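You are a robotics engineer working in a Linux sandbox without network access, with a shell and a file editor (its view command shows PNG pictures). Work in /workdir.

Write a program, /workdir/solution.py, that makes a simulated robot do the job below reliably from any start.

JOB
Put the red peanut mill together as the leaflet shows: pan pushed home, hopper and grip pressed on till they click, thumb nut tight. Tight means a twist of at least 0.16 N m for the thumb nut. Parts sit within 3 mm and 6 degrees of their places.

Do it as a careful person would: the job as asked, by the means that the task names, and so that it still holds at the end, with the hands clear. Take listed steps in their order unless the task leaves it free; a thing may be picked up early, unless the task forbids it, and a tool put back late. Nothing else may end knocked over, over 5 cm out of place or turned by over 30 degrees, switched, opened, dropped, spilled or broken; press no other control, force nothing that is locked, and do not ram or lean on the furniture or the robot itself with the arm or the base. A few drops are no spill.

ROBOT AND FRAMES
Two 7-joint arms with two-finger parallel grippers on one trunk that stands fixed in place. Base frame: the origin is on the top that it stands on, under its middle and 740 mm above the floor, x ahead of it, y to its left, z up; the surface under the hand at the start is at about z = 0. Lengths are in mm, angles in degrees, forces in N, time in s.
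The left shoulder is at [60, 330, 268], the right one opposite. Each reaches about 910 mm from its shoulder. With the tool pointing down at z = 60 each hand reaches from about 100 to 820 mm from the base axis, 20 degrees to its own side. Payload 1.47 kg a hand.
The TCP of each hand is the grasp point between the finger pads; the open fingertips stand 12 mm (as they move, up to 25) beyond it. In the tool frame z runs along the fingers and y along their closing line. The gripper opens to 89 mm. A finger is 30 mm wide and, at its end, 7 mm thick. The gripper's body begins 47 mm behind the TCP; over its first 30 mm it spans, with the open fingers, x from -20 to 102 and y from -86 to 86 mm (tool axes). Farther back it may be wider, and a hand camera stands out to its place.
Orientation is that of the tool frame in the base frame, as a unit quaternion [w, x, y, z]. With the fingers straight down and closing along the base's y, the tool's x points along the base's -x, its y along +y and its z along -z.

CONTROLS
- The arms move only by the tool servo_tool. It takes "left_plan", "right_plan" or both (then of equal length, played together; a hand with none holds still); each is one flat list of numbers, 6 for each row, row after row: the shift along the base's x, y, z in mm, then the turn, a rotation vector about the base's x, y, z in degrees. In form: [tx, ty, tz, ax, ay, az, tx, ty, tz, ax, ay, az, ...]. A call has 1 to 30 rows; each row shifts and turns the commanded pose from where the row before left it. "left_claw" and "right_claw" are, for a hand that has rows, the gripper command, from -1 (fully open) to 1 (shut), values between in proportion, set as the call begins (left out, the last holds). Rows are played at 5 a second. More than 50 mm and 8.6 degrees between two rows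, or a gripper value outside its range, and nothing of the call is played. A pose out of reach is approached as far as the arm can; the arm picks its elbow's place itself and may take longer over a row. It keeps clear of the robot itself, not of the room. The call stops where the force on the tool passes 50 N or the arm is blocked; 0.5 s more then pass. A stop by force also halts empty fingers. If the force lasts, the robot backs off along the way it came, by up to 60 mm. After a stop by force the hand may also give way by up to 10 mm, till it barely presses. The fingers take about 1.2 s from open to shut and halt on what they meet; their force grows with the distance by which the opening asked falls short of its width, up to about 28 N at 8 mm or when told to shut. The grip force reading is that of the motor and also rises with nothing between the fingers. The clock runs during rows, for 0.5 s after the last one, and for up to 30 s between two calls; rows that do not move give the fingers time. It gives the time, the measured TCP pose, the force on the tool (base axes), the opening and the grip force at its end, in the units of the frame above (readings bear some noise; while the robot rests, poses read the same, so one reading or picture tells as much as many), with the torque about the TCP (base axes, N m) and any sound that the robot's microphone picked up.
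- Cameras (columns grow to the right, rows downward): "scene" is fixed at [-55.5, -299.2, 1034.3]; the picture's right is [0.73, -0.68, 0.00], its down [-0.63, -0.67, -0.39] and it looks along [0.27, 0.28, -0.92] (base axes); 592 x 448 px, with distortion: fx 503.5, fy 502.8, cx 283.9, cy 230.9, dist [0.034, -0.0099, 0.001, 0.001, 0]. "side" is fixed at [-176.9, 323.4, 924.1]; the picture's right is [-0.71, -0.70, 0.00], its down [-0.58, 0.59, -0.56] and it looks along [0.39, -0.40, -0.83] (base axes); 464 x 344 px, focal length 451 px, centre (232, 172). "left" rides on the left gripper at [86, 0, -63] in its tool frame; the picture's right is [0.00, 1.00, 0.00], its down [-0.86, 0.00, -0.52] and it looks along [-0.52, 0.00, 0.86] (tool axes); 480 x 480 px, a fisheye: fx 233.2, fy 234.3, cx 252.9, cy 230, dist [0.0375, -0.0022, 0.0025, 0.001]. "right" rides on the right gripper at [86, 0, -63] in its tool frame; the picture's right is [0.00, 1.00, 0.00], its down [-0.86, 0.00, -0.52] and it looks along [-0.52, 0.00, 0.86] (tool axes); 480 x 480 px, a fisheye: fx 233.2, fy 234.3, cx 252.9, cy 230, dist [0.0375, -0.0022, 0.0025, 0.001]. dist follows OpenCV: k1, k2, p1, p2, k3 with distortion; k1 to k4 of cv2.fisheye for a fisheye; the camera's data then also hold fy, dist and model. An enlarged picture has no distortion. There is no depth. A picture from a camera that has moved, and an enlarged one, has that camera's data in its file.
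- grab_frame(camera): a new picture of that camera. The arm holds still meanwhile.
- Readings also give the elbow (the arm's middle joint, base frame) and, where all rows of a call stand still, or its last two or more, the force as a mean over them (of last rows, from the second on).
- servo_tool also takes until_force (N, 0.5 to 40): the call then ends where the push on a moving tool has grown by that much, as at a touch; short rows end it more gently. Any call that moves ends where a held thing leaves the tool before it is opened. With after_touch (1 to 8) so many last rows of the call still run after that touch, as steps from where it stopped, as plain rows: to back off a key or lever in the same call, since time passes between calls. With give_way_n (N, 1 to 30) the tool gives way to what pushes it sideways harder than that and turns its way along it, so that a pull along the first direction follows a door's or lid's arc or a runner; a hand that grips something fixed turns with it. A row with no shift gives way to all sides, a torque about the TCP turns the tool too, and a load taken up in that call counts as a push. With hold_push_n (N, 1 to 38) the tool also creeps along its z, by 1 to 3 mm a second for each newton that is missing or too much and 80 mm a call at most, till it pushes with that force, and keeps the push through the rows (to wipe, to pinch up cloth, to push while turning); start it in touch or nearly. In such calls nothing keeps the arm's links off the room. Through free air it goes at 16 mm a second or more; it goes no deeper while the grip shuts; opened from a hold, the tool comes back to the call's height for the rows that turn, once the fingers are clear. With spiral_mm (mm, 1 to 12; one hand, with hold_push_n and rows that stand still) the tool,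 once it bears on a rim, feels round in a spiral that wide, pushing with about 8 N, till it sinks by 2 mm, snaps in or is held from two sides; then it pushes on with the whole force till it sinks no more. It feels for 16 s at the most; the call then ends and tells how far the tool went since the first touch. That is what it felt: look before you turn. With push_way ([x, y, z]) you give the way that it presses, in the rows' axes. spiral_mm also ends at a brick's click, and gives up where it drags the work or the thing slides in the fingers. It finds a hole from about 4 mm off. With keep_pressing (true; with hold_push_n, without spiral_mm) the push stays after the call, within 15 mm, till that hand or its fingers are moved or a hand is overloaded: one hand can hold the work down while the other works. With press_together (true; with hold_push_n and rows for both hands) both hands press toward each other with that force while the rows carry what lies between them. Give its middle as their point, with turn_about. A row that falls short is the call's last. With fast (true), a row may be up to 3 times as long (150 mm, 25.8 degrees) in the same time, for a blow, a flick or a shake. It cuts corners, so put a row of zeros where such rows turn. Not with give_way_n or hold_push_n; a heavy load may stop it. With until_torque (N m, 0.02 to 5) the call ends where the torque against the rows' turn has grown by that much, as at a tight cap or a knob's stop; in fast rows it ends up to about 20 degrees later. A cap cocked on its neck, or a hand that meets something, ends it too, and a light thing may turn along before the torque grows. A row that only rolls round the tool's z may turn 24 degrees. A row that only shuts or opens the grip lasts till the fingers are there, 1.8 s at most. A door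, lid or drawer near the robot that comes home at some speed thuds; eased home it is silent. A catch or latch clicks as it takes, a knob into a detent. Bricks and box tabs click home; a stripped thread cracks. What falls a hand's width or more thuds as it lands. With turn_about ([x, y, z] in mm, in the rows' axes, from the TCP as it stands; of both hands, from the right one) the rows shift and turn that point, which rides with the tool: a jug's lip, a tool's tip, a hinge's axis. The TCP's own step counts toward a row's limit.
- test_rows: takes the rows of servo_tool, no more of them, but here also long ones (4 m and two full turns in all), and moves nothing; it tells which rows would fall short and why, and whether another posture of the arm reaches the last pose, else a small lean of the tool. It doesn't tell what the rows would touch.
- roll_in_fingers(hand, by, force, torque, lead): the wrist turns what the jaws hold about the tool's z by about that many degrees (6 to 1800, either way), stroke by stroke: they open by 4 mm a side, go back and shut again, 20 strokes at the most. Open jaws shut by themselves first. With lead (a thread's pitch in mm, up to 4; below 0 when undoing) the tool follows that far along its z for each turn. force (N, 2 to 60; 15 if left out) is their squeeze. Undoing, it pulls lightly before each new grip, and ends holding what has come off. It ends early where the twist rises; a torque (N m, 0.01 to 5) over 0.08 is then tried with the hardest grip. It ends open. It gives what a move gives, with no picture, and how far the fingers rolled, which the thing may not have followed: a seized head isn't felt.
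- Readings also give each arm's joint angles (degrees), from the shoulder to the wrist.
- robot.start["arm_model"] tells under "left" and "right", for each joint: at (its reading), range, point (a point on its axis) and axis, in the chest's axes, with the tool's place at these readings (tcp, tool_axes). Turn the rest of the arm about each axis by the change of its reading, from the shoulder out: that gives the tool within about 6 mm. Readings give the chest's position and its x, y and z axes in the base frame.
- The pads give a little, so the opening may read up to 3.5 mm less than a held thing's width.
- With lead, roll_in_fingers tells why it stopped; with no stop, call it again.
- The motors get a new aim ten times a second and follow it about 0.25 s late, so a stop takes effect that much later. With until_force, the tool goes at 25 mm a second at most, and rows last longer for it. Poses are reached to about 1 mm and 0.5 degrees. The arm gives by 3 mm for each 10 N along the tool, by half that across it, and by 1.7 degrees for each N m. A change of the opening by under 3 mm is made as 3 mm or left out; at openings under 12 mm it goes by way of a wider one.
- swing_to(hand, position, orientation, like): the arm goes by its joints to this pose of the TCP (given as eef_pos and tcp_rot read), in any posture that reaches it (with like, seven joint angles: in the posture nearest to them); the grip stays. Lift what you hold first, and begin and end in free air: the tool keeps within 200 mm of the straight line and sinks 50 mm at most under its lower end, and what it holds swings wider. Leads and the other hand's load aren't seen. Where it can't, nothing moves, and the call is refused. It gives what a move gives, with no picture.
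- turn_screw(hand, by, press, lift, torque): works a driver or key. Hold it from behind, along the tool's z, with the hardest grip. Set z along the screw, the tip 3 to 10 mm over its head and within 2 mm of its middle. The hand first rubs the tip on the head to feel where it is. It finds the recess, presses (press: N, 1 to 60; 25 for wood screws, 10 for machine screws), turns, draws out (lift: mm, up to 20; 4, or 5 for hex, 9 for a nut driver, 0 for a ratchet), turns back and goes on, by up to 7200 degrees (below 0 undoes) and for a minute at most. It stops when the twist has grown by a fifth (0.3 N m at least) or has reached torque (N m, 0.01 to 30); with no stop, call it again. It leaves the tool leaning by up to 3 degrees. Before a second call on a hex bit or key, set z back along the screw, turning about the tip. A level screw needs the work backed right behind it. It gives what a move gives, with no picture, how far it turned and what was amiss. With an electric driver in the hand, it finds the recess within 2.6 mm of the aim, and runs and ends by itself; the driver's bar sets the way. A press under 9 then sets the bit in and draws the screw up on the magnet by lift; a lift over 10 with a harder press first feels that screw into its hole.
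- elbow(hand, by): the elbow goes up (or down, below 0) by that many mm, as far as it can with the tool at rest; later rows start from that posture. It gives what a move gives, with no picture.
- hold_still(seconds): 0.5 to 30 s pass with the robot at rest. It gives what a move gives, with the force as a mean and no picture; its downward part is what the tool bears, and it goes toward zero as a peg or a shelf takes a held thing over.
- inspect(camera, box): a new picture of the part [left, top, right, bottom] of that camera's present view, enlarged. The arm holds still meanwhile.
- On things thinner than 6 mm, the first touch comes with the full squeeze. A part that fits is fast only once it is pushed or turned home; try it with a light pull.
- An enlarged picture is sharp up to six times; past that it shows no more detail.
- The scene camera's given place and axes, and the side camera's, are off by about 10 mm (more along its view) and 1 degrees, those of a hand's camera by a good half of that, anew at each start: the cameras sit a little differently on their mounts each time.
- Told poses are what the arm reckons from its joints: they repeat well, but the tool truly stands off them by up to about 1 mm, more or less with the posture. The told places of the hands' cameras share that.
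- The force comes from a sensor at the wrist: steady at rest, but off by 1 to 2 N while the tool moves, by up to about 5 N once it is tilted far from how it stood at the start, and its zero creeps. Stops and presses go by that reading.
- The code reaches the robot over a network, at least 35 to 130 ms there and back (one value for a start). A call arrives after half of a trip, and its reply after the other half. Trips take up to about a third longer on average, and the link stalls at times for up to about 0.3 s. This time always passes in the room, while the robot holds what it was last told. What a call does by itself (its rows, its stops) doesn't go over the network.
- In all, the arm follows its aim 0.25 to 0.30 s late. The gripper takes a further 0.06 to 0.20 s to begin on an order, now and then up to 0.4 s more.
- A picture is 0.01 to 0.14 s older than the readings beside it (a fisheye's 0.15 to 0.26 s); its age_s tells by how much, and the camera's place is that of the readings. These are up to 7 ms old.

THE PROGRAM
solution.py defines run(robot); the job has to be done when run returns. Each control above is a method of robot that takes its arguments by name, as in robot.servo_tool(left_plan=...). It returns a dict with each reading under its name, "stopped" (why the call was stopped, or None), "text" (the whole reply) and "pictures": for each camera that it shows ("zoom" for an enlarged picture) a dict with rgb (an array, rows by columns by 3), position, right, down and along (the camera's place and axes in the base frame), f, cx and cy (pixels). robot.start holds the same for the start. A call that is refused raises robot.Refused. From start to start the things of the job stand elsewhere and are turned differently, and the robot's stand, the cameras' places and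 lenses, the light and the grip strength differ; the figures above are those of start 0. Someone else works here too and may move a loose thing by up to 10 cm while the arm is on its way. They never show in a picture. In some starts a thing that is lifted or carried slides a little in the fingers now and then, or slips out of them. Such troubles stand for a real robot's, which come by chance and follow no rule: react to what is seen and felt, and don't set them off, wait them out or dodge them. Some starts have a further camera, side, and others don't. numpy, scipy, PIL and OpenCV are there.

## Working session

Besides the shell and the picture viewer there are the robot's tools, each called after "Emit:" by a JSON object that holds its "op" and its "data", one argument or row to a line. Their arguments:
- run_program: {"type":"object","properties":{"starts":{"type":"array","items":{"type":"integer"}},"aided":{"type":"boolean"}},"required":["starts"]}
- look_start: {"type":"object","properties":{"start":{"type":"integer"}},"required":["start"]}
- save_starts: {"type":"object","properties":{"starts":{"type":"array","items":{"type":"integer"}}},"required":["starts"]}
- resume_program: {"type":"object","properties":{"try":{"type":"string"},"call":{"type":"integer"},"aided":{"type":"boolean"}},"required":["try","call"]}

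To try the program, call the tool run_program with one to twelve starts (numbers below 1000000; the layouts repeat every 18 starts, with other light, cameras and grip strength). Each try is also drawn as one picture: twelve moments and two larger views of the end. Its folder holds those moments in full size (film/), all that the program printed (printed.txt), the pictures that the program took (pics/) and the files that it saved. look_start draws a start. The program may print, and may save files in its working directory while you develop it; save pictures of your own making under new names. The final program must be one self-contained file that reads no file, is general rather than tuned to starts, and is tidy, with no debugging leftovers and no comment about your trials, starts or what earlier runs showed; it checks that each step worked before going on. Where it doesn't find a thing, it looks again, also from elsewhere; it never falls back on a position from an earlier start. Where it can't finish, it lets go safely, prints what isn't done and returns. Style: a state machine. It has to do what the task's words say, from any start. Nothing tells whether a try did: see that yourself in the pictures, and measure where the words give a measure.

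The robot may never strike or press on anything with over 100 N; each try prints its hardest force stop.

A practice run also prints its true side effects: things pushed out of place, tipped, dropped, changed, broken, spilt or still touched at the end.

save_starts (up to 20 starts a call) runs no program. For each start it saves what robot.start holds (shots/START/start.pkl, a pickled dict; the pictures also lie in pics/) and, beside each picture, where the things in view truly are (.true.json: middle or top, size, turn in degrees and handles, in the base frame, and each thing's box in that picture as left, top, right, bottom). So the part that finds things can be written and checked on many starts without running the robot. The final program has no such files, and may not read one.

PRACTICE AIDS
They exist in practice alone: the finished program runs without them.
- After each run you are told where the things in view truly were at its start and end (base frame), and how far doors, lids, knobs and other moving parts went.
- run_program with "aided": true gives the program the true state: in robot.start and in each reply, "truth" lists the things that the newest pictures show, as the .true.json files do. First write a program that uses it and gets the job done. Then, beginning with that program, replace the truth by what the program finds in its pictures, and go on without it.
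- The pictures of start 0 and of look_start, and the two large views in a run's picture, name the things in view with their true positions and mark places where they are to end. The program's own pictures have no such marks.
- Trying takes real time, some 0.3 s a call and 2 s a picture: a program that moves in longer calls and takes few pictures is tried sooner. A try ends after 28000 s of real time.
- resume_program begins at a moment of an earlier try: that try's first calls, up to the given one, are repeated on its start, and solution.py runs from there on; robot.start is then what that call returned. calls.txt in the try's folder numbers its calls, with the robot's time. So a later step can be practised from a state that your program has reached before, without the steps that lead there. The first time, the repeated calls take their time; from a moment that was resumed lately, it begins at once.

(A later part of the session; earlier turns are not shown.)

```bash
cd /workdir; cat runs/032_start5/log.txt | cut -c1-220 | head -190
```

```text
0 None survey (sim 0, real 0)
   POSTURE OFF 6 [  16.  -50.  -35.   95.    8.  110. -143.] [-35.0, -30.1, -22.9, 92.0, 31.0, 122.8, -172.4]
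   POSTURE OFF 50 [ 39.  -0.  11. 143.  46. 107. -86.] [55.5, -0.4, -5.5, 142.7, 45.9, 106.5, -86.4]
   mount 4 [0.55, 0.53, 0.52, 0.46] miss 0.38
   mount 4 [0.59, 0.55, 0.57, 0.58] miss 0.44
   examine 72 pan [0.49, 0.57] n1055 [278.5  93.2  26.4] tilt 0 yaw -5 
      -> True truth ([278.0, 94.0, 26.0], 'tilt', 0, 'yaw', -5.0, 'at', 72)
   examine 78 hopper [0.63, 0.62] n593 [420.3  88.5  36.5] tilt 0 yaw -0 
      -> True truth ([420.0, 89.0, 36.0], 'tilt', 0, 'yaw', -115.0, 'at', 78)
   examine 84 cover [0.68, 0.71] n675 [146.  119.5  10.6] tilt 1 yaw -0 
      -> True truth ([145.0, 120.0, 9.0], 'tilt', 0, 'yaw', -49.0, 'at', 84)
   examine 90 crank [0.66, 0.69] n707 [ 370.4 -188.1   27. ] tilt 8 yaw 47 
      -> True truth ([370.0, -189.0, 26.0], 'tilt', 8, 'yaw', 47.0, 'at', 90)
   examine 97 burr [0.63, 0.54] n937 [ 185.  -160.5   17.7] tilt 12 yaw 58 
      -> True truth ([185.0, -161.0, 17.0], 'tilt', 12, 'yaw', -105.0, 'at', 97)
   examine 103 auger [0.49, 0.61] n215 [ 209.5 -245.7   53.5] tilt 1 yaw 0 
      -> True truth ([209.0, -246.0, 54.0], 'tilt', 0, 'yaw', 98.0, 'at', 103)
   examine 110 nut [0.76, 0.77] n340 [ 478.1 -187.5   17.3] tilt 1 yaw 0 
      -> True truth ([477.0, -188.0, 16.0], 'tilt', 0, 'yaw', 6.0, 'at', 110)
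   examine 116 grip [0.72, 0.73] n377 [ 270.5 -276.2   22.8] tilt 84 yaw -147 
      -> True truth ([270.0, -276.0, 22.0], 'tilt', 84, 'yaw', 11.0, 'at', 116)
116 pan pick (sim 172, real 141)
   begin right cost 17.6 w52 yaw -90 lean 30 at [ 0.  51.6 29.6] q [73, 35, -7, 79, -5, 96, -18]
   confirm 122 pan [0.68] n496 [-1.8 -0.4 -0.1] [ 0.4  0.3 -0.2] 
   confirm 125 pan [0.17] n446 [ 39.  -12.9  -0.5] [ 0.2 -0.1  6. ] 
  PRINT pan, pick: the pan isn't where it was
!! TROUBLE
125 pan recover (sim 185, real 151)
126 pan seek (sim 189, real 152)
   examine 141 pan [0.55, 0.44] n1067 [308.7 135.9  26.4] tilt 0 yaw -1 
      -> True truth ([308.0, 136.0, 26.0], 'tilt', 0, 'yaw', -1.0, 'at', 141)
141 pan pick (sim 212, real 175)
   begin right cost 18.2 w75 yaw 0 lean 30 at [-29.8  37.5  27.9] q [85, 12, -10, 118, -36, 49, -80]
   confirm 147 pan [0.61] n493 [-1.2 -0.2 -0.4] [ 0.7  0.1 -0. ] 
   confirm 150 pan [0.59] n418 [ 0.4 -0.4  0.8] [ 0.  -0.2 -0.1] 
   > 152 r  p [279.1, 153.2, 36.2] F [0.3, 0.1, -0.5] w 74.5
154 pan carry (sim 241, real 194)
154 pan set_down (sim 241, real 194)
   begin right cost 20.3 to [-140.6  -87.1   26. ] tilt 90 q [41, 30, 5, 96, 47, 92, -134]
   measure 164 pan [0.63, 0.46] n600 [-0.1  0.8 -0.1] [ 0.9  0.3 -0.2] 
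   ease 169 -11.9:0.4 -8.7:0.8 -6.5:0.7 -5.6:0.8/F4,2
  ## OVER pan
      -> False truth ([244.0, 123.0, 34.0], 'tilt', 90, 'yaw', 113.0, 'at', 175)
175 pan seek (sim 281, real 236)
   examine 190 pan [0.49, 0.5] n792 [243.5 122.7  34.7] tilt 91 yaw 155 
      -> True truth ([244.0, 123.0, 34.0], 'tilt', 90, 'yaw', 113.0, 'at', 190)
190 pan pick (sim 314, real 263)
   begin left cost 6.6 w75 yaw 180 lean -60 at [-29.4  37.5  25.7] q [47, -11, -10, 134, 9, 85, 18]
   confirm 193 pan [0.51] n434 [-0.1  0.4 -0.6] [-0.4 -0.2  0.1] 
   confirm 196 pan [0.46] n493 [-0.6  0.3  0.2] [ 0.5  0.2 -0.1] 
   > 198 l  p [255.2, 134.9, 63.8] F [-0.3, 0.4, 0.5] w 74.5
200 pan carry (sim 335, real 280)
200 pan set_down (sim 335, real 280)
   begin left cost 3.6 to [-271.3   71.7    0. ] tilt 0 q [-6, 18, -7, 118, 41, 94, -150]
   measure 209 pan [0.62, 0.51] n943 [-0.1 -0.2  1.2] [-0.3 -0.5 -0. ] 
   ease 214 -11.7:0.3 -8.0:0.5 -5.5:0.6 -4.5:0.6/F2,1
   POSTURE OFF 220 [ 38.  -1. -11. 126. -12.  73. -28.] [18.1, -1.6, 9.0, 126.4, -11.5, 73.3, -28.0]
   POSTURE OFF 223 [ 19.  -4. -14. 129.  15.  70.  39.] [6.1, -3.6, -1.1, 129.1, 15.6, 70.1, 37.9]
   examine 225 pan [0.48, 0.54] n1001 [398.3 226.3  25.9] tilt 0 yaw -120 
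      -> True truth ([398.0, 227.0, 26.0], 'tilt', 0, 'yaw', -120.0, 'at', 225)
225 pan pick (sim 378, real 318)
   begin right cost 3.2 w14 yaw 90 lean -15 at [ -0.  -24.   42.2] q [58, 40, 0, 69, 15, 73, -97]
   confirm 232 pan [0.63] n509 [-0.3  0.2  0.8] [ 0.3  0.3 -0.1] 
   confirm 235 pan [0.59] n343 [-0.3  0.1  0.2] [0.1 0.1 0. ] 
   > 237 r  p [358.2, 250.3, 50.9] F [-0.6, 0.9, 0.4] w 14.0
239 pan carry (sim 410, real 341)
  ## READY pan
239 pan set_down (sim 410, real 341)
   begin right cost 2.9 to [-235.9    7.     0. ] tilt 0 q [71, 20, -7, 103, -4, 42, 23]
   POSTURE OFF 242 [ 57. -48.  -7.  88. -15. 131.  19.] [27.6, -46.0, -4.1, 88.8, -5.7, 127.3, -1.3]
   measure 247 pan [0.39, 0.5] n527 [-0.2 -0.2  0.5] [-0.7  0.6 -0.6] 
   ease 252 -12.5:0.5 -7.9:0.9 -6.1:0.6 -5.5:0.7/F3,0
   examine 267 pan [0.51, 0.55] n1038 [300.3 185.4  25.9] tilt 0 yaw 136 
      -> True truth ([300.0, 186.0, 26.0], 'tilt', 0, 'yaw', 136.0, 'at', 267)
267 burr pick (sim 457, real 382)
   begin right cost 15.8 w51 yaw 135 lean 45 at [ 8.9 -8.9 30.6] q [48, -19, -8, 147, 11, 83, 25]
   confirm 271 burr [0.64] n464 [ 0.4  1.2 -0.2] [-0.1  0.3 -0. ] 
   confirm 274 burr [0.61] n392 [-0.1  0.2  0.2] [ 0.2 -0.1  0. ] 
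   > 276 r  p [194.9, -159.5, 38.3] F [-1.0, 1.6, 0.9] w 55.6
  PRINT burr, pick: the burr isn't in the right hand
!! TROUBLE
276 burr recover (sim 476, real 395)
279 burr seek (sim 483, real 399)
   examine 291 burr [0.68, 0.61] n941 [ 183.2 -165.9   17.4] tilt 11 yaw 71 
      -> True truth ([183.0, -167.0, 17.0], 'tilt', 11, 'yaw', -109.0, 'at', 291)
291 burr pick (sim 500, real 415)
   begin right cost 16.2 w51 yaw 135 lean 45 at [ 8.9 -8.9 30.6] q [54, -15, -9, 144, 6, 85, 21]
   confirm 294 burr [0.71] n467 [-0.   0.7 -0.3] [-0.2  0.2 -0.1] 
   confirm 297 burr [0.65] n390 [ 0.1  0.2 -0. ] [ 0.2 -0.1  0. ] 
   > 299 r  p [192.4, -161.1, 37.1] F [-1.0, 1.6, 1.3] w 50.8
301 burr carry (sim 522, real 431)
301 burr set_down (sim 522, real 431)
   begin right cost 19.3 to [ 76.2 130.1  27.3] tilt 90 q [61, 27, -15, 96, -23, 92, 141]
   measure 306 burr [0.59] n204 [-0.7 -0.2 -0.1] [-0.  -0.3  0.1] 
   ease 311 -11.8:0.8 -8.4:0.8 -5.9:0.5 -5.6:0.5/F3,0
  ## OVER burr
   examine 319 burr [0.53, 0.14] n649 [ 499.8 -108.8   28.6] tilt 88 yaw -150 
      -> False truth ([449.0, -98.0, 34.0], 'tilt', 90, 'yaw', 178.0, 'at', 319)
319 burr seek (sim 552, real 459)
   examine 331 burr [0.55, 0.1] n810 [ 495.1 -127.6   27.1] tilt 103 yaw 90 
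      -> False truth ([449.0, -98.0, 34.0], 'tilt', 90, 'yaw', 178.0, 'at', 331)
   examine 337 burr [0.65, 0.64] n824 [449.9 -97.   34.3] tilt 90 yaw 178 
      -> True truth ([449.0, -98.0, 34.0], 'tilt', 90, 'yaw', 178.0, 'at', 337)
337 burr pick (sim 578, real 485)
   begin right cost 3.9 w51 yaw -60 lean 45 at [-2.6  4.5 40.1] q [59, 33, -15, 88, -20, 96, 138]
   confirm 341 burr [0.72] n366 [-1.1 -0.6 -0. ] [0.1 1.1 0.2] 
   confirm 344 burr [0.66] n362 [ 0.3 -0.1  0.3] [ 0.   0.6 -0.1] 
   > 346 r  p [449.7, -67.0, 42.4] F [-1.4, 1.5, 0.5] w 50.0
348 burr carry (sim 604, real 503)
  ## READY burr
348 burr set_down (sim 604, real 503)
   begin right cost 3.2 to [139.8 -49.7   0. ] tilt 0 q [44, 2, -10, 126, 3, 96, 3]
   measure 354 burr [0.52, 0.46] n428 [ 1.6 -1.5 -1.2] [ 0.7  0.2 -2.8] 
   ease 359 -11.4:0.5 -7.9:0.3 -5.7:0.4 -5.2:0.8/F5,2
   examine 368 burr [0.71, 0.75] n924 [ 261.6 -173.2   20.8] tilt 0 yaw -90 
      -> True truth ([261.0, -174.0, 20.0], 'tilt', 0, 'yaw', -90.0, 'at', 368)
368 crank gauge (sim 636, real 532)
368 crank pick (sim 636, real 532)
368 crank nudge (sim 636, real 532)
   > 369 l  p [368.6, 349.0, 363.3] F [0.5, 0.8, -0.2] w 0.0
   begin left cost 5.9 to [148.2  41.1  36. ] tilt 180 q [62, 33, -5, 80, 3, 66, -63]
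   confirm 375 crank [0.55] n365 [-0.  -0.3 -0.8] [ 0.3  1.3 -0.1] 
  ## OVER crank
   examine 388 crank [0.64, 0.64] n707 [ 352.4 -177.    21.7] tilt 0 yaw 63 
      -> True truth ([352.0, -177.0, 21.0], 'tilt', 0, 'yaw', 63.0, 'at', 388)
388 crank gauge (sim 680, real 560)
388 crank pick (sim 680, real 560)
   begin left cost 2.4 w29 yaw 165 lean 0 at [ 0.  -0.  26.5] q [68, 29, -6, 88, 4, 63, 109]
   confirm 396 crank [0.59] n367 [ 0.6 -0.3  0.3] [-1.   0.1  0.1] 
   confirm 399 crank [0.42] n353 [-0.4  0.3  0.1] [ 0.5 -0.3  0.1] 
   > 401 l  p [336.8, -209.0, 35.2] F [0.6, 0.7, 0.2] w 28.7
403 crank carry (sim 715, real 583)
  ## READY crank
403 crank set_down (sim 715, real 583)
   begin left cost 3.1 to [-242.2   99.9    1.5] tilt 0 q [30, -15, -11, 143, -4, 51, 37]
   measure 409 crank [0.58, 0.4] n494 [-0.2 -0.1  0.4] [ 0.5 -0.7 -0.3] 
   > 415 l ['stopped in row 1 (left hand): touch'] p [407.8, 208.7, 35.1] F [0.6, 0.7, 0.2] w 28.7
   ease 415 -12.7:0.4 -7.8:0.2 -7.0:0.2 -4.7:0.3 -3.6:0.2
   examine 425 crank [0.5, 0.46] n716 [438.1 226.4  21.6] tilt 0 yaw 30 
      -> True truth ([438.0, 227.0, 21.0], 'tilt', 0, 'yaw', 30.0, 'at', 425)
425 nut pick (sim 749, real 610)
   begin right cost 19.2 w27 yaw -75 lean 30 at [-1.   3.8 30.4] q [45, 6, -13, 122, -30, 65, -58]
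   confirm 429 nut [0.78] n170 [-2.3 -0.8  0.1] [ 0.8 -0.   0. ] 
   confirm 432 nut [0.79] n183 [-0.6 -0.1  0. ] [ 0.2  0.1 -0. ] 
   > 434 r  p [476.3, -180.8, 40.3] F [-1.1, 1.1, 0.7] w 26.9
436 nut carry (sim 772, real 628)
436 nut set_down (sim 772, real 628)
   begin right cost 18.2 to [240.1  58.7  74.3] tilt 120 q [-24, 31, -1, 112, 42, 120, -156]
   measure 443 nut [0.33, 0.43] n454 [0.5 0.6 3.7] [-7.1 13.2  0.9] 
   ease 450 -11.7:0.3 -7.4:0.5 -5.6:0.4 -4.3:0.3 -1.6:0.3 0.0:0.3
  ## OVER nut
   examine 462 nut [0.11, 0.29] n211 [ 303.9 -284.5   65.9] tilt 29 yaw -31 
      -> False truth ([357.0, -264.0, 16.0], 'tilt', 0, 'yaw', 54.0, 'at', 462)
462 nut seek (sim 815, real 664)
   examine 474 nut [0.81, 0.78] n340 [ 357.8 -263.6   17.3] tilt 0 yaw -0 
      -> True truth ([357.0, -264.0, 16.0], 'tilt', 0, 'yaw', 54.0, 'at', 474)
474 nut pick (sim 830, real 678)
474 nut nudge (sim 830, real 678)
   > 475 r  p [356.0, -240.6, 174.8] F [-0.7, 1.6, 0.3] w 0.0
   begin right cost 4.0 to [242.7  52.8  29.1] tilt 150 q [12, -15, -16, 144, 22, 69, -44]
   confirm 478 nut [0.81] n172 [0.8 0.6 0.3] [-0.2  0.1 -0. ] 
   > 480 r ['stopped in row 4 (right hand): touch'] p [348.0, -247.4, 38.2] F [-0.3, 1.5, 0.2] w 0.0
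   examine 488 nut [0.8, 0.8] n341 [ 360.7 -270.6   17.5] tilt 1 yaw -0 
      -> True truth ([360.0, -271.0, 16.0], 'tilt', 0, 'yaw', 54.0, 'at', 488)
488 nut pick (sim 855, real 696)
   begin right cost 2.3 w27 yaw -165 lean 0 at [ 0.   0.  27.1] q [21, -28, -10, 154, -5, 55, 0]
   confirm 492 nut [0.79] n173 [0.3 0.6 0.4] [ 0.2 -0.3  0. ] 
   confirm 495 nut [0.78] n169 [-0.2  0.   0.1] [ 0.2 -0.1 -0. ] 
   > 497 r  p [360.8, -270.0, 37.9] F [-0.7, 1.3, 0.5] w 26.9
499 nut carry (sim 878, real 713)
  ## READY nut
499 nut set_down (sim 878, real 713)
   begin right cost 1.9 to [ 40.2 130.5   1. ] tilt 0 q [43, 2, -9, 125, 1, 52, 4]
   measure 504 nut [0.6, 0.35] n255 [ 1.  -0.9 -1.7] [-1.  -0.9  0. ] 
   ease 510 -12.8:0.1 -7.8:0.6 -6.7:0.6 -4.4:0.7 -4.1:0.4/F5,2
   examine 519 nut [0.8, 0.82] n340 [441.2 -72.6  17.4] tilt 1 yaw -0 
      -> True truth ([440.0, -73.0, 16.0], 'tilt', 0, 'yaw', 69.0, 'at', 519)
519 None review (sim 909, real 747)
truth {'mill': ([290.0, -34.0, 90.0], 'tilt', 0, 'yaw', -90.0, 'at', 519), 'pan': ([300.0, 186.0, 26.0], 'tilt', 0, 'yaw', 136.0, 'at', 519), 'burr': ([261.0, -174.0, 20.0], 'tilt', 0, 'yaw', -90.0, 'at', 519), 'auger': 
end 519 sim 909.3 real 747 {} mill [309.8 -33.8   8. ] -89.5
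```

```bash
cd /workdir; cat src/k_job.py
```

```text
# ---------------------------------------------------------------- the job

ORDER = ("pan", "burr", "auger", "hopper", "cover", "crank", "nut", "grip")
CLICKS = ("hopper", "grip")
CATCH = 1.5
TOLERANCE = 2.2
MOST_SETBACKS = 10
MOST_REPEATS = 25

# The parts that have to be felt home, and how far short of their seats they can be worked on.
SLACK = {"pan": 65, "hopper": 6, "nut": 12, "grip": 8}


def inward(name):
    """The way that a part goes in, in the frame of its seat."""
    return EY if name == "pan" else -EZ


class Job(Worker):
    """The state machine: each state does one step, checks it and returns the next state."""

    def __init__(self, robot):
        super().__init__(Rig(robot), World())
        self.planner = Planner(self.rig.arms, self.world)
        self.felt, self.last_seen, self.reviewed = set(), {}, False
        self.setbacks, self.repeats = Counter(), Counter()
        self.part = self.hand = self.path = None
        self.cameras = []

    def run(self):
        state = self.survey
        while state:
            state = self.advance(state)

    def advance(self, state):
        try:
            self.repeats[self.part, state.__name__] += 1
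            if self.repeats[self.part, state.__name__] > MOST_REPEATS and state != self.give_up:
                return self.give_up
            return state()
        except Trouble as trouble:
            print(f"{self.part or 'bench'}, {state.__name__}: {trouble}")
            self.setbacks[self.part] += 1
            if self.setbacks[self.part] >= MOST_SETBACKS:
                return self.give_up
            return self.follow_mill if isinstance(trouble, Moved) else self.recover

    # ---- what the states share

    def seat(self):
        return self.world.mill @ self.world.seat(self.part)

    def short(self, name):
        """How far a part that is in the mill stands short of its seat."""
        return -(inv(self.world.seat(name)) @ self.world.seats[name])[:3, 3] @ inward(name)

    def done(self, name):
        if name not in self.world.seats or self.short(name) > TOLERANCE:
            return False
        if name == "crank":
            return abs(heading(self.world.seats[name][:3, 0])) < 3.2
        return name in self.felt or name not in SLACK

    def front(self):
        """The side from which the part is best seen in the mill, if there is one."""
        return -self.world.mill[:3, 1] * (self.part == "pan")

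    def tool_for(self, station):
        """The tool's pose that brings the held part to a station of its path, which is given from its seat."""
        return self.seat() @ station @ self.load[self.hand].pose

    def focus(self, station):
        return apply(self.seat() @ station, (0, 45, 20) if self.part == "pan" else (0, 0, 0))

    def bring(self, options, at_mill):
        """Takes the held part to the start of a path, and measures there how it sits in the hand."""
        name, hand, grasp = self.part, self.hand, self.load[self.hand]
        option = self.begin(options)
        self.check_hold(hand)
        self.path = inv(self.seat()) @ option.detail
        watched = self.watch(hand, self.focus(self.path[1]), option.way[1], self.swept(option), self.front() * at_mill)
        self.cameras = [hand] + [other(hand)] * watched
        point = apply(self.held(hand), BODIES[name].centre) - 45 * EZ
        self.measure(hand, self.cameras, point, 125, at_mill)
        slid, turned = gap(self.load[hand].pose, grasp.pose)
        if slid > 5 or turned > 7:
            raise Trouble("it has shifted in the fingers")

    def line_up(self, station):
        """Brings the held part to a station, as the cameras see it."""
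        for _ in range(3):
            before = self.tool_for(station)
            self.measure(self.hand, self.cameras, self.focus(station), 75, True)
            shifted, turned = gap(self.tool_for(station), before)
            if shifted > 6 or turned > 7:
                raise Trouble("it has shifted in the fingers")
            self.creep(self.hand, self.tool_for(station))
            if shifted < 1 and turned < 1.5:
                break

    def fit_in_mill(self, views, point, shorts, spread):
        """Looks for the part at some distances short of its seat."""
        name, world, way = self.part, self.world, inward(self.part)
        self.anchor(views, point, name, self.seat() @ pose(-way * shorts[0]))
        spin = heading(world.seats[name][:3, 0]) - world.square if name == "crank" and name in world.seats else 0
        guesses = [self.seat() @ pose(-way * short) @ turn(EZ, spin) for short in shorts]
        return best_fit(BODIES[name], guesses, views, np.r_[1 + 2 * np.abs(way), 2, 2, 2] * spread,
                        world.mounted(name), frame=self.seat(), play=0.2)

    def sits(self, fit):
        """Notes how the part sits if the fit shows it in the mill as it should be; tells whether it does."""
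        name, world, way = self.part, self.world, inward(self.part)
        off = inv(self.seat()) @ fit.pose
        short, aside = -off[:3, 3] @ way, np.linalg.norm(np.cross(off[:3, 3], way))
        if fit.score < 0.3 or aside > 2.5 or angle(off[:3, 2], EZ) > 5.5 or short > SLACK.get(name, TOLERANCE):
            return False
        if short > TOLERANCE:
            self.felt.discard(name)
        world.seats[name] = world.seat(name) @ pose(-way * short * (name in SLACK and name not in self.felt))
        if name == "crank":
            world.square = 0.0
            world.turn_crank(inv(world.mill) @ fit.pose)
        return True

    def take_in_place(self):
        """Takes hold of the part where it sits in the mill."""
        place = self.world.mill @ self.world.seats[self.part]
        path = np.array([place, place, self.seat() if self.part == "crank" else place])
        hand = self.take(self.planner.picks(self.part, place, [(path, 0)]), place)
        self.cameras = [hand]
        return hand

    def find_again(self, place):
        """Looks at the part where the hand has just left it."""
        self.last_seen[self.part] = apply(place, BODIES[self.part].centre)
        self.examine(self.part, place)
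        return self.choose

    def free_hands(self):
        """Takes the hands out into free air; they keep only a loose part that they still hold."""
        for hand, load in self.load.items():
            if load and (not self.holding(hand) or load.name in self.world.seats):
                self.last_seen[load.name] = apply(self.held(hand), BODIES[load.name].centre)
                self.let_go(hand)
            self.withdraw(hand)

    # ---- the states

    def survey(self):
        """Finds the mill, the furniture and the parts, and calibrates the cameras on the mill."""
        world = self.world
        world.mill = None
        shots = self.sweep()
        views = [view for _, _, view in shots]
        world.mill = find_mill(views, world.assembly())
        if world.mill is None:
            raise Trouble("the mill wasn't found")
        for hand in HANDS:
            self.calibrate(hand)
        for hand, tool, view in shots:
            view.camera = tool @ self.rig.mounts[hand]
        world.board, world.leaflet = find_furniture(views, world.mounted())
        chart = Chart(views)
        for name in RESTS:
            self.locate(name, chart, tumbled=False)
        return self.choose

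    def choose(self):
        """Goes on with the first part that isn't done."""
        self.part = next((name for name in ORDER if not self.done(name)), None)
        if self.part is None:
            return self.review
        if self.part in self.world.seats:
            return {"crank": self.straighten, "nut": self.tighten}.get(self.part, self.press)
        if self.part not in self.world.loose:
            return self.seek
        return self.gauge if self.part == "crank" else self.pick

    def seek(self):
        """Looks for the part round the place where it was last seen, and on the mill."""
        last, mill = self.last_seen.pop(self.part, None), apply(self.world.mill, (0, -10, 80))
        if last is None:
            return self.take_stock
        if self.locate(self.part, Chart(self.views_round(last))):
            return self.choose
        if self.locate(self.part, Chart(self.close_views(mill, 125), range(16, 170, 8), around(mill, 110)), 2):
            return self.choose
        return self.take_stock

    def take_stock(self):
        """Looks all over the bench for the parts that aren't in the mill; any of them may have been moved."""
        chart = Chart([view for _, _, view in self.sweep(PATCHES + OUTSKIRTS)])
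        for name, place in list(self.world.loose.items()):
            self.examine(name, place)
        if not self.locate(self.part, chart, 6):
            self.setbacks[self.part] += 2
            raise Trouble("it wasn't found")
        return self.choose

    def gauge(self):
        """Finds how the auger's square is turned."""
        auger = self.world.mill @ SEATS["auger"]
        views = self.close_views(apply(auger, SQUARE.centre), 25)
        fit = best_fit(SQUARE, [auger @ turn(EZ, spin) for spin in range(0, 90, 15)], views,
                       (1, 1, 0.7, 0.2, 0.2, 7), self.world.mounted("auger"))
        if fit.score < 0.25:
            raise Moved("the auger's square wasn't made out")
        self.world.square = wrap(heading((inv(auger) @ fit.pose)[:3, 0]), 90)
        return self.carry if any(self.load.values()) else self.pick

    def pick(self):
        """Takes the part so that it can go into the mill or, failing that, be set down in a better place."""
        name, place = self.part, self.world.loose[self.part]
        options = self.planner.picks(name, place, self.planner.seating(name))
        if not options or options[0].cost > 7 or self.setbacks[name]:
            options = cheapest(options + self.planner.detours(name, place, 3 + 3 * self.repeats[name, "set_down"]))
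        self.last_seen[name] = apply(place, BODIES[name].centre)
        try:
            self.hand = self.take(options, place)
        except Blocked:
            return self.nudge
        del self.world.loose[name]
        self.withdraw(self.hand)
        self.check_hold(self.hand)
        return self.carry

    def nudge(self):
        """Shoves a part that can't be taken as it lies."""
        name, place = self.part, self.world.loose[self.part]
        option = self.begin(self.planner.nudges(name), lambda option: 0)
        hand, (above, ready, end) = option.hand, option.way
        self.confirm(hand, name, place)
        self.exits[hand] = [above]
        if self.creep(hand, ready):
            raise Trouble(f"the {hand} hand met something on its way to the {name}")
        self.exits[hand].append(ready)
        self.creep(hand, end)
        place = pose(self.rig.tool(hand)[:3, 3] - ready[:3, 3]) @ place
        self.withdraw(hand)
        return self.find_again(place)

    def carry(self):
        """Brings the part over the mill, if it is held so that it can go in."""
        options = self.planner.fittings(self.hand, self.load[self.hand])
        if not options or options[0].cost > 6 + 3 * self.repeats[self.part, "set_down"]:
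            return self.set_down
        self.bring(options, True)
        return self.insert

    def set_down(self):
        """Stands the part on a free spot, to be taken anew."""
        self.bring(self.planner.set_downs(self.hand, self.load[self.hand]), False)
        hand, (above, near, spot) = self.hand, self.path
        self.exits[hand] = [self.tool_for(above)]
        if self.creep(hand, self.tool_for(near)):
            raise Trouble("the spot to set it down on isn't free")
        self.ease(hand, [shift(z=height) @ self.tool_for(spot) for height in (8, 4, 2, 0, -2, -4)], -EZ, 2)
        place = self.held(hand)
        self.let_go(hand)
        return self.find_again(place)

    def insert(self):
        """Lines the part up just short of its place and eases it in."""
        hand, name, way, (entry, gate, stop, *_) = self.hand, self.part, inward(self.part), self.path
        length = back = (stop - gate)[:3, 3] @ way
        self.exits[hand] = [self.tool_for(entry)]
        if self.creep(hand, self.tool_for(gate)):
            raise Trouble("it met something on its way to the mill")
        self.exits[hand].append(self.tool_for(gate))
        for across, along in (0, 0), (0, 0), *arc(0.8, count=4):
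            self.line_up(raised(stop, -way * back))
            aim = raised(stop, across * EX + along * np.cross(way, EX))
            steps = [d for d in np.arange(-1, back - 1, 2)[::-1] if d < 7 or d > length - 17 or d % 16 == 15]
            self.ease(hand, [self.tool_for(raised(aim, -way * d)) for d in steps], self.seat()[:3, :3] @ way, 3)
            self.check_hold(hand)
            short = (stop - inv(self.seat()) @ self.held(hand))[:3, 3] @ way
            if short < 1.5 + CATCH * (name in CLICKS):
                break
            back = min(length, short + 4)
            self.creep(hand, self.tool_for(raised(stop, -way * back)))
        else:
            raise Trouble("it wouldn't go in")
        self.exits[hand] = [shift(z=(entry - stop)[2, 3]) @ self.rig.tool(hand)]
        self.world.seats[name] = self.world.seat(name) @ pose(way * (way @ stop[:3, 3]))
        self.felt.discard(name)
        if name == "crank":
            self.swivel(hand)
        if name == "nut" and self.screw_down(hand):
            self.felt.add(name)
            self.world.seats[name] = SEATS[name]
        self.let_go(hand)
        return self.verify

    def verify(self):
        """Looks at the part in the mill from where the hands are and, in doubt, from better places."""
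        name, world = self.part, self.world
        short = self.short(name) if name in world.seats else 0
        point = apply(self.seat(), (0, -short, 20) if name == "pan" else BODIES[name].centre)
        views, self.cameras = [self.rig.look(hand, point, 80) for hand in self.cameras], []
        if views and self.sits(self.fit_in_mill(views, point, [short], 1)):
            return self.choose
        shorts = [short, *np.arange(0, np.abs(GATES[name]).max(), 9)]
        fit = self.fit_in_mill(self.close_views(point, 90, self.front()), point, shorts, 2.5)
        if not self.sits(fit):
            print(f"The {name} doesn't sit in its place.")
            world.seats.pop(name, None)
            self.last_seen[name] = point
            if fit.score > 0.25:
                self.examine(name, fit.pose)
        return self.choose

    def press(self):
        """Pushes the pan home, or presses the hopper or the grip on till it clicks."""
        name, world = self.part, self.world
        option = self.begin(self.planner.pushes(name, max(0, self.short(name))), lambda option: option.detail[0])
        hand, (above, ready, end), left = option.hand, option.way, option.detail[1]
        way, point = unit((end - ready)[:3, 3]), self.seat()[:3, 3]
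        self.anchor([self.rig.look(hand, point, 100)], point, name, world.mill @ world.seats[name])
        self.exits[hand], snaps = [above], self.rig.snaps
        if self.creep(hand, ready):
            raise Trouble(f"the {hand} hand met something on its way to push")
        self.exits[hand].append(ready)
        self.creep(hand, raised(end, -4 * way))
        goals = [raised(end, way * d) for d in ([0] if left else np.arange(-2, 16, 1.5))]
        touched = self.ease(hand, goals, way, 28 if name in CLICKS else 4)
        missing = (end - self.rig.tool(hand))[:3, 3] @ way
        self.withdraw(hand)
        if missing > 3 or not (touched or left):
            raise Trouble("it wasn't felt to go home")
        world.seats[name] = world.seat(name) @ pose(-inward(name) * left)
        if self.rig.snaps > snaps or not (left or name in CLICKS):
            self.felt.add(name)
        elif name in CLICKS and self.repeats[name, "press"] % 2 == 0:
            return self.tug
        self.cameras = [hand]
        return self.verify

    def tug(self):
        """Tries a part that wasn't heard to click with a light pull.

        If it comes off it is put on anew, the hopper with its other end down: only one of its ends clicks.
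        """
        self.hand = hand = self.take_in_place()
        held_fast = self.ease(hand, [shift(z=height) @ self.rig.tool(hand) for height in (1.5, 3, 4.5, 6)], EZ, 4)
        self.check_hold(hand)
        if held_fast:
            self.felt.add(self.part)
            self.let_go(hand)
            return self.verify
        del self.world.seats[self.part]
        if self.part == "hopper":
            self.load[hand] = self.load[hand]._replace(pose=turned_over("hopper") @ self.load[hand].pose)
        self.withdraw(hand)
        return self.carry

    def straighten(self):
        """Takes the crank where it sits and turns it to its heading; the nut has to be tried again after that."""
        hand = self.take_in_place()
        self.felt.discard("nut")
        self.swivel(hand)
        self.let_go(hand)
        return self.verify

    def tighten(self):
        """Takes the nut where it sits and rolls it on."""
        hand = self.take_in_place()
        if not self.screw_down(hand):
            raise Trouble("it didn't get tight")
        self.felt.add("nut")
        self.world.seats["nut"] = SEATS["nut"]
        self.let_go(hand)
        return self.verify

    def review(self):
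        """Makes sure that the later steps haven't shaken the pan out, and takes the hands clear."""
        if not self.reviewed:
            self.part, self.reviewed = "pan", True
            return self.verify
        for hand in HANDS:
            self.retire(hand)
        print("The mill is assembled.")

    def recover(self):
        """Gets the hands free and goes on from what they hold."""
        self.free_hands()
        self.cameras = []
        if self.world.leaflet is None:
            return self.survey
        if any(self.load.values()):
            return self.gauge if self.part == "crank" else self.carry
        if self.part is None:
            return self.choose
        self.world.loose.pop(self.part, None)
        last = self.last_seen.get(self.part)
        at_mill = last is not None and np.hypot(*(last - self.seat()[:3, 3])[:2]) < (100 if self.part == "pan" else 45)
        return self.verify if at_mill or self.part in self.world.seats else self.choose

    def follow_mill(self):
        """Finds the mill anew, and how its crank is turned."""
        self.free_hands()
        world, last = self.world, self.world.mill
        world.mill = None
        try:
            found = find_mill(self.views_round(last[:3, 3]), world.assembly())
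            if found is None:
                found = find_mill([view for _, _, view in self.sweep()], world.assembly())
        finally:
            world.mill = last
        if found is not None:
            world.mill = last = found
        views = self.close_views(apply(last, (0, 0, 90)), 125)
        fit = Fit(world.assembly(), last, views, (4, 4, 0.7, 0.2, 0.2, 2))
        if fit.score < 0.3:
            raise Moved("the mill wasn't found")
        world.mill = level(fit.pose, BOARD_TOP)
        if "crank" in world.seats:
            guesses = [world.mill @ turn(EZ, spin) @ world.seats["crank"] for spin in range(0, 360, 12)]
            fit = best_fit(BODIES["crank"], guesses, views, (0.6, 0.6, 0.6, 1, 1, 6), world.mounted("crank"),
                           pivot=np.zeros(3))
            world.turn_crank(inv(world.mill) @ fit.pose)
        return self.recover

    def give_up(self):
        """Sets down what is held, takes the hands clear and tells what is left."""
        with contextlib.suppress(Trouble):
            self.free_hands()
            if any(self.load.values()):
                self.set_down()
        for hand in HANDS:
            with contextlib.suppress(Trouble):
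                if self.load[hand]:
                    self.exits[hand] = [self.rig.tool(hand)]
                    self.creep(hand, shift(z=-self.rig.tool(hand)[2, 3]) @ self.rig.tool(hand))
                    self.let_go(hand)
                self.retire(hand)
        print("Not done:", ", ".join(name for name in ORDER if not self.done(name)) or "the last check")


def run(robot):
    Job(robot).run()
```

```bash
cd /workdir; cat src/j_work.py src/h_scout.py
```

```text
# ---------------------------------------------------------------- handling parts

TOUCH = 7.0


class Worker(Scout):
    """Takes hold of parts, measures them against the mill and moves them near other things."""

    def __init__(self, rig, world):
        super().__init__(rig, world)
        self.exits = {hand: [] for hand in HANDS}

    def swept(self, option):
        arm = self.rig.arms[option.hand]
        return whole_arm(arm, arm.solve(option.way, option.posture, 12)[0]).reshape(-1, 4)

    def begin(self, options, opening=None):
        """Takes an arm to the start of the first of the options that it has a way to."""
        tried = []
        for option in options:
            hand = option.hand
            if any(hand == each.hand and np.abs(option.posture - each.posture).max() < 25 for each in tried):
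                continue
            if opening and abs(opening(option) - self.rig.opening(hand)) > 2:
                self.rig.jaws(hand, opening(option))
            free = room_between(self.swept(option)[None], self.arm_balls(other(hand)))[0] > 40
            if free and self.travel(hand, option.posture):
                return option
            if self.retire(other(hand)) or (self.retire(hand) and self.retire(other(hand))):
                if self.travel(hand, option.posture):
                    return option
            tried.append(option)
        raise Blocked("no way was found")

    def creep(self, hand, goal):
        """Goes straight to a pose until something is touched; tells whether the hand fell short."""
        touched = self.rig.move(hand, goal, 25, until_force=TOUCH)
        return gap(self.rig.tool(hand), goal)[0] > (2 if touched else 4)

    def ease(self, hand, goals, way, limit):
        """Goes through poses a small step apart, yielding to side forces, until the hand pushes along the
        way with the limit or something snaps in; tells whether that happened."""
        rig, aside = self.rig, np.zeros(3)
        zero, snaps = rig.force(hand), rig.snaps
        for goal in goals:
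            stopped = rig.move(hand, raised(goal, aside), 25, until_force=limit + 4)
            force = rig.force(hand) - zero
            if stopped or -force @ way > limit or rig.snaps > snaps:
                return True
            across = force - (force @ way) * way
            aside += 0.1 * across * (np.linalg.norm(across) > 1.5)
        return False

    def withdraw(self, hand):
        """Goes back out by the way that the hand came in."""
        while self.exits[hand]:
            goal = self.exits[hand].pop()
            if all(self.rig.move(hand, goal, until_force=15) for _ in range(2)):
                raise Trouble(f"the {hand} hand was caught on its way out")

    def let_go(self, hand):
        grasp, self.load[hand] = self.load[hand], None
        self.rig.jaws(hand, grasp.width + GAPE)
        self.withdraw(hand)

    def holding(self, hand):
        return self.load[hand] is not None and -5 < self.rig.opening(hand) - self.load[hand].width < 3

    def check_hold(self, hand):
        if not self.holding(hand):
            raise Trouble(f"the {self.load[hand].name} isn't in the {hand} hand")

    def held(self, hand):
        return self.rig.tool(hand) @ inv(self.load[hand].pose)

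    def confirm(self, hand, name, place):
        """Where a part lies, by a look from the hand that is about to take it."""
        body, things = BODIES[name], self.world.things(name)
        views = [self.rig.look(hand, apply(place, body.centre), body.radius + 15)]
        fit = best_fit(body, [place], views, (2.5, 2.5, 0.4, 0.7, 0.7, 2.5), things)
        if fit.points < 60:
            return place
        if fit.score < 0.42:
            rival = best_fit(body, [place], views, (12, 12, 0.4, 0.7, 0.7, 12), things)
            if fit.score < 0.25 or rival.beats(fit, 0.08):
                raise Trouble(f"the {name} isn't where it was")
        return fit.pose

    def take(self, options, place):
        """Shuts a hand on a part; tells which hand."""
        option = self.begin(options, lambda option: option.detail.width + GAPE)
        hand, grasp = option.hand, option.detail
        self.exits[hand] = []
        for station in (1, 2):
            place = self.confirm(hand, grasp.name, place)
            way = approach(place @ grasp.pose)
            self.exits[hand].append(way[station - 1])
            if self.creep(hand, way[station]):
                raise Trouble(f"the {hand} hand met something on its way to the {grasp.name}")
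        self.rig.jaws(hand, 0)
        self.load[hand] = grasp
        self.check_hold(hand)
        return hand

    def watch(self, hand, point, tool, shun, front):
        """Sets the other hand's camera where it sees a point from another side than this hand's will."""
        own = unit((tool @ self.rig.mounts[hand])[:3, 3] - point)

        def dislike(eyes):
            lines = unit(eyes - point)
            return (4 * (lines @ own) ** 2 + 6 * (lines @ tool[:3, 1]) ** 2 + 2 * lines[:, 2] +
                    8 * np.maximum(0, 0.2 - lines @ front) + np.linalg.norm(eyes - point, axis=1) / 100)

        return self.aim(other(hand), point, [260, 320, 400], [30, 47, 62], dislike, shun)

    def anchor(self, views, point, name, place):
        """Sets the cameras' poses right by the mill as their views show it, the named part aside."""
        world, part = self.world, [(BODIES[name], place)]
        found = [(view, Fit(world.assembly(name), world.mill, [view], (1.5, 1.5, 1, 0.2, 0.2, 0.5), part,
                            apply(inv(world.mill), point))) for view in views]
        sure = [fit for _, fit in found if fit.points > 150]
        drifts = [np.hypot(*(apply(fit.pose @ inv(world.mill), point) - point)[:2]) for fit in sure if fit.score > 0.25]
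        if sure and max(drifts, default=np.inf) > 3.5:
            raise Moved("the mill isn't where it was")
        if len(sure) == 2 and min(fit.score for fit in sure) > 0.3:
            world.mill = level(blend(sure[0].pose, sure[1].pose, 0.5), BOARD_TOP)
        for view, fit in found:
            if fit.score > 0.25:
                view.camera = world.mill @ inv(fit.pose) @ view.camera
        if "crank" in world.seats and name in ("nut", "grip") and len(views) > 1:
            others = [thing for thing in world.mounted(name) if thing[0] is not BODIES["crank"]] + part
            fit = best_fit(BODIES["crank"], [world.mill @ world.seats["crank"]], views, (0.6, 0.6, 0.6, 1, 1.2, 3),
                           others, pivot=np.zeros(3), play=0.2, frame=world.mill)
            if fit.score < 0.25:
                raise Moved("the crank isn't as it was")
            world.turn_crank(inv(world.mill) @ fit.pose)

    def measure(self, hand, cameras, point, radius, at_mill):
        """Finds out how the part sits in the hand."""
        self.check_hold(hand)
        grasp, held = self.load[hand], self.held(hand)
        views = [self.rig.look(camera, point, radius) for camera in cameras]
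        if at_mill:
            self.anchor(views, point, grasp.name, held)
        tool = self.rig.tool(hand)

        def fitted(pivots, spread):
            guesses = [tool @ turn(EY, pivot, (0, 0, 12)) @ inv(grasp.pose) for pivot in pivots]
            return best_fit(BODIES[grasp.name], guesses, views, spread, self.world.things(grasp.name),
                            pivot=apply(grasp.pose, (0, 0, 12)), play=0.2, frame=tool)

        fit = fitted([0], (2.5, 1.2, 2.5, 1.5, 4, 1.5))
        if fit.score < 0.42:
            rival = fitted([0, -15, 15, -30, 30], (5, 1.2, 5, 2, 7, 2))
            fit = rival if rival.beats(fit, 0.04) else fit
        if fit.score < 0.25:
            raise Trouble(f"the {grasp.name} wasn't made out in the {hand} hand")
        self.load[hand] = grasp._replace(pose=inv(fit.pose) @ tool)

    def swivel(self, hand):
        """Turns the held crank about the rod till it points as the leaflet shows."""
        world = self.world
        for _ in range(4):
            start, off = self.rig.tool(hand), heading((inv(world.mill) @ self.held(hand))[:3, 0])
            if abs(off) > 0.8:
                spins = np.linspace(0, -off, 2 + int(abs(off) / 4))[1:]
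                self.ease(hand, [turn(EZ, spin, world.mill[:3, 3]) @ start for spin in spins], -EZ, 8)
        world.square = 0.0
        world.turn_crank(SEATS["crank"] @ turn(EZ, heading((inv(world.mill) @ self.held(hand))[:3, 0])))
        self.exits[hand] = [shift(z=55) @ self.rig.tool(hand)]

    def screw_down(self, hand):
        """Rolls the held nut on until it is tight; tells whether it is."""
        for _ in range(6):
            reply = self.rig.call("roll_in_fingers", hand=hand, by=1800, lead=1.0, torque=0.25, force=20)
            self.rig.aims[hand], self.rig.settled = self.rig.tool(hand), False
            self.exits[hand] = [shift(z=55) @ self.rig.tool(hand)]
            if reply["stopped"]:
                return "torque asked for" in reply["stopped"]
        return False


# ---------------------------------------------------------------- moving and looking

# The middles of the overviews on the left hand's side, and of those farther out where a part may roll.
PATCHES = ((400, 110), (140, 110), (150, 370), (400, 370))
OUTSKIRTS = ((560, 400), (330, 520))


class Scout:
    """Moves the arms through free air and looks at things."""

    def __init__(self, rig, world):
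        self.rig, self.world = rig, world
        self.load = dict.fromkeys(HANDS)

    def balls(self, hand):
        balls = gripper_balls(self.rig.opening(hand))
        if self.load[hand]:
            name, grasp, _ = self.load[hand]
            balls = np.vstack([balls, carried(inv(grasp), body_balls(BODIES[name]))[0]])
        return balls

    def arm_balls(self, hand):
        return whole_arm(self.rig.arms[hand], self.rig.joints(hand))[0]

    def travel(self, hand, posture):
        """Swings to a posture; tells whether there was a way."""
        router = Router(self.rig.arms[hand], self.world.hazards(), self.balls(hand), self.arm_balls(other(hand)))
        route = router.route(self.rig.joints(hand), posture)
        try:
            return route is not None and all(self.rig.swing(hand, stop) for stop in route)
        except Refusal:
            return False

    def aim(self, hand, point, distances, slants, dislike=None, shun=None):
        """Points the camera at a point; slant is the line of sight's angle from the vertical.

        dislike gives a cost for each camera place; shun are spheres that the arm has to leave room for.
        """
        arm, mount, things = self.rig.arms[hand], self.rig.mounts[hand], self.world.hazards()
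        sight = unit(mount[:3, :3] @ (0, -0.3, 1))
        tools = np.array([pose(point) @ tool_down((0, 0, 0), yaw, slant - angle(sight, EZ)) @
                          pose(-mount[:3, 3] - distance * sight)
                          for yaw in range(0, 360, 20) for slant in slants for distance in distances])
        tools = tools[room_among(things, carried(tools, self.balls(hand))) > 20]
        if not len(tools):
            return False
        costs, postures = reach(arm, tools[:, None], things)
        others = self.arm_balls(other(hand))
        others = others if shun is None else np.vstack([others, shun])
        costs[room_between(whole_arm(arm, postures), others) < 25] = np.inf
        eyes = (tools @ mount)[:, :3, 3]
        line = point + np.linspace(0.25, 1, 16)[:, None] * (eyes - point)[:, None]
        line = np.concatenate([line, np.full((*line.shape[:2], 1), 6.0)], 2)
        screens = [(body, at) for body, at in things if body is not PARTS_LAYER]
        costs += 3 * (room_among(screens, line) < 0) + 3 * (room_between(line, others) < -10)
        costs += np.abs(postures - self.rig.joints(hand)).max(1) / 400 + (dislike(eyes) if dislike else 0)
        return any(self.travel(hand, postures[i]) for i in np.argsort(costs)[:5] if np.isfinite(costs[i]))

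    def retire(self, hand):
        """Takes an arm out to its own side."""
        return self.aim(hand, np.array([330, 400 * side(hand), 0.0]), [380, 440], (0, 12))

    def lookout(self, point):
        """The hand that is to look at a point; the other arm goes aside if it is near."""
        hand = HANDS[int(point[1] < 0)]
        hand = other(hand) if self.load[hand] else hand
        if np.linalg.norm((self.arm_balls(other(hand))[7:, :2] - point[:2]), axis=1).min() < 280:
            self.retire(other(hand))
        return hand

    def overview(self, hand, x, y):
        """A view of a patch of the table with the tool's pose, if the hand can get there."""
        point = np.array([x, y, 0.0])
        if not self.aim(hand, point, [400], (-8, 0, 8, 16), lambda eyes: np.hypot(*(eyes - point)[:, :2].T) / 150):
            return []
        return [(hand, self.rig.tool(hand), self.rig.look(hand, point, 220))]

    def sweep(self, patches=PATCHES):
        """Overviews of the bench."""
        for hand in HANDS + HANDS[:1]:
            if abs(self.rig.tool(hand)[1, 3]) < 300:
                self.retire(hand)
        shots = []
        for hand in HANDS:
            shots += [shot for x, y in patches for shot in self.overview(hand, x, y * side(hand))]
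        return shots

    def views_round(self, point):
        """Overviews of the surroundings of a point."""
        hand = self.lookout(point)
        return [view for aside in (-60, 60) for _, _, view in self.overview(hand, point[0], point[1] + aside)]

    def calibrate(self, hand):
        """Finds out how the camera truly sits on the hand, from the mill as seen from several sides."""
        sightings = []
        for bearing, slant in ((0, 45), (-70, 40), (70, 40), (180, 8)):
            point = apply(self.world.mill, (0, -15, 60))
            wanted = turn(EZ, bearing + 90 * side(hand))[:2, 0]
            if self.aim(hand, point, [270, 320], [slant], lambda eyes: -8 * unit((eyes - point)[:, :2]) @ wanted):
                view = self.rig.look(hand, point, 115)
                fit = Fit(self.world.assembly(), self.world.mill, [view], (9, 9, 9, 0.8, 0.8, 2))
                if fit.score > 0.3:
                    sightings.append((self.rig.tool(hand), fit))
        self.retire(hand)
        if len(sightings) < 3:
            raise Trouble(f"the {hand} camera didn't see the mill from enough sides")
        mount, mill, miss = solve_mount(sightings, self.rig.mounts[hand], self.world.mill)
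        if miss > 1.5:
            raise Trouble(f"the {hand} camera's views of the mill don't agree")
        self.rig.mounts[hand], self.world.mill = mount, mill

    def close_views(self, point, radius, front=(0, 0, 0)):
        """Two views of a point from different sides, and from its front if it has one."""
        views, hand = [], self.lookout(point)

        def dislike(eyes):
            lines = unit((eyes - point) * (1, 1, 0))
            alike = sum(6 * np.abs(lines[:, :2] @ unit((view.eye - point)[:2]) + 0.3) for view in views)
            return alike + (eyes - point)[:, 2] / 60 + 8 * np.maximum(0, 0.3 - lines @ front)

        for _ in range(2):
            if self.aim(hand, point, [215, 260, 310], [22, 35], dislike):
                views.append(self.rig.look(hand, point, radius))
        return views

    def examine(self, name, guess, again=True):
        """Notes where a loose part lies if a close look finds it near the guess; tells whether it did."""
        self.world.loose.pop(name, None)
        body, point, things = BODIES[name], apply(guess, BODIES[name].centre), self.world.things(name)
        views = self.close_views(point, body.radius + 25)
        heights = body.lowest(guess) // 8 * 8 + np.array([-8, 0, 8, 16])
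        chart = Chart(views, heights[heights >= 0], around(point, 90))
        guesses = [guess] + [fit.pose for fit in find_part(name, chart, self.world, 1, True)]
        fit = best_fit(body, guesses, views, (2, 2, 2, 7, 7, 4), things)
        for _ in range(3 if fit.score > 0.15 else 0):
            tilted = [fit.pose @ turn(axis, 16, body.centre) for axis in (EX, -EX, EY, -EY)]
            rival = best_fit(body, tilted + lookalikes(name, fit.pose), views, (2, 2, 2, 6, 6, 4), things)
            if not rival.beats(fit, 0.015):
                break
            fit = rival
        if fit.score > 0.35 and np.linalg.norm(apply(fit.pose, body.centre) - point) > 22:
            return again and self.examine(name, fit.pose, False)
        if fit.score > (0.4 if len(fit.scores) > 1 else 0.5) and min(fit.scores) > 0.3:
            same_way_up = name != "hopper" or fit.pose[:3, 2] @ guess[:3, 2] > -0.3
            self.world.loose[name] = fit.pose if same_way_up else fit.pose @ turned_over(name)
        return name in self.world.loose

    def locate(self, name, chart, count=4, tumbled=True):
        """Looks closely at the places where the chart seems to show the part; tells whether it was at one."""
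        visited = []
        for fit in find_part(name, chart, self.world, count, tumbled):
            point = apply(fit.pose, BODIES[name].centre)
            if len(visited) < count and all(np.linalg.norm(point - each) > 20 for each in visited):
                visited.append(point)
                if self.examine(name, fit.pose):
                    return True
        return False
```

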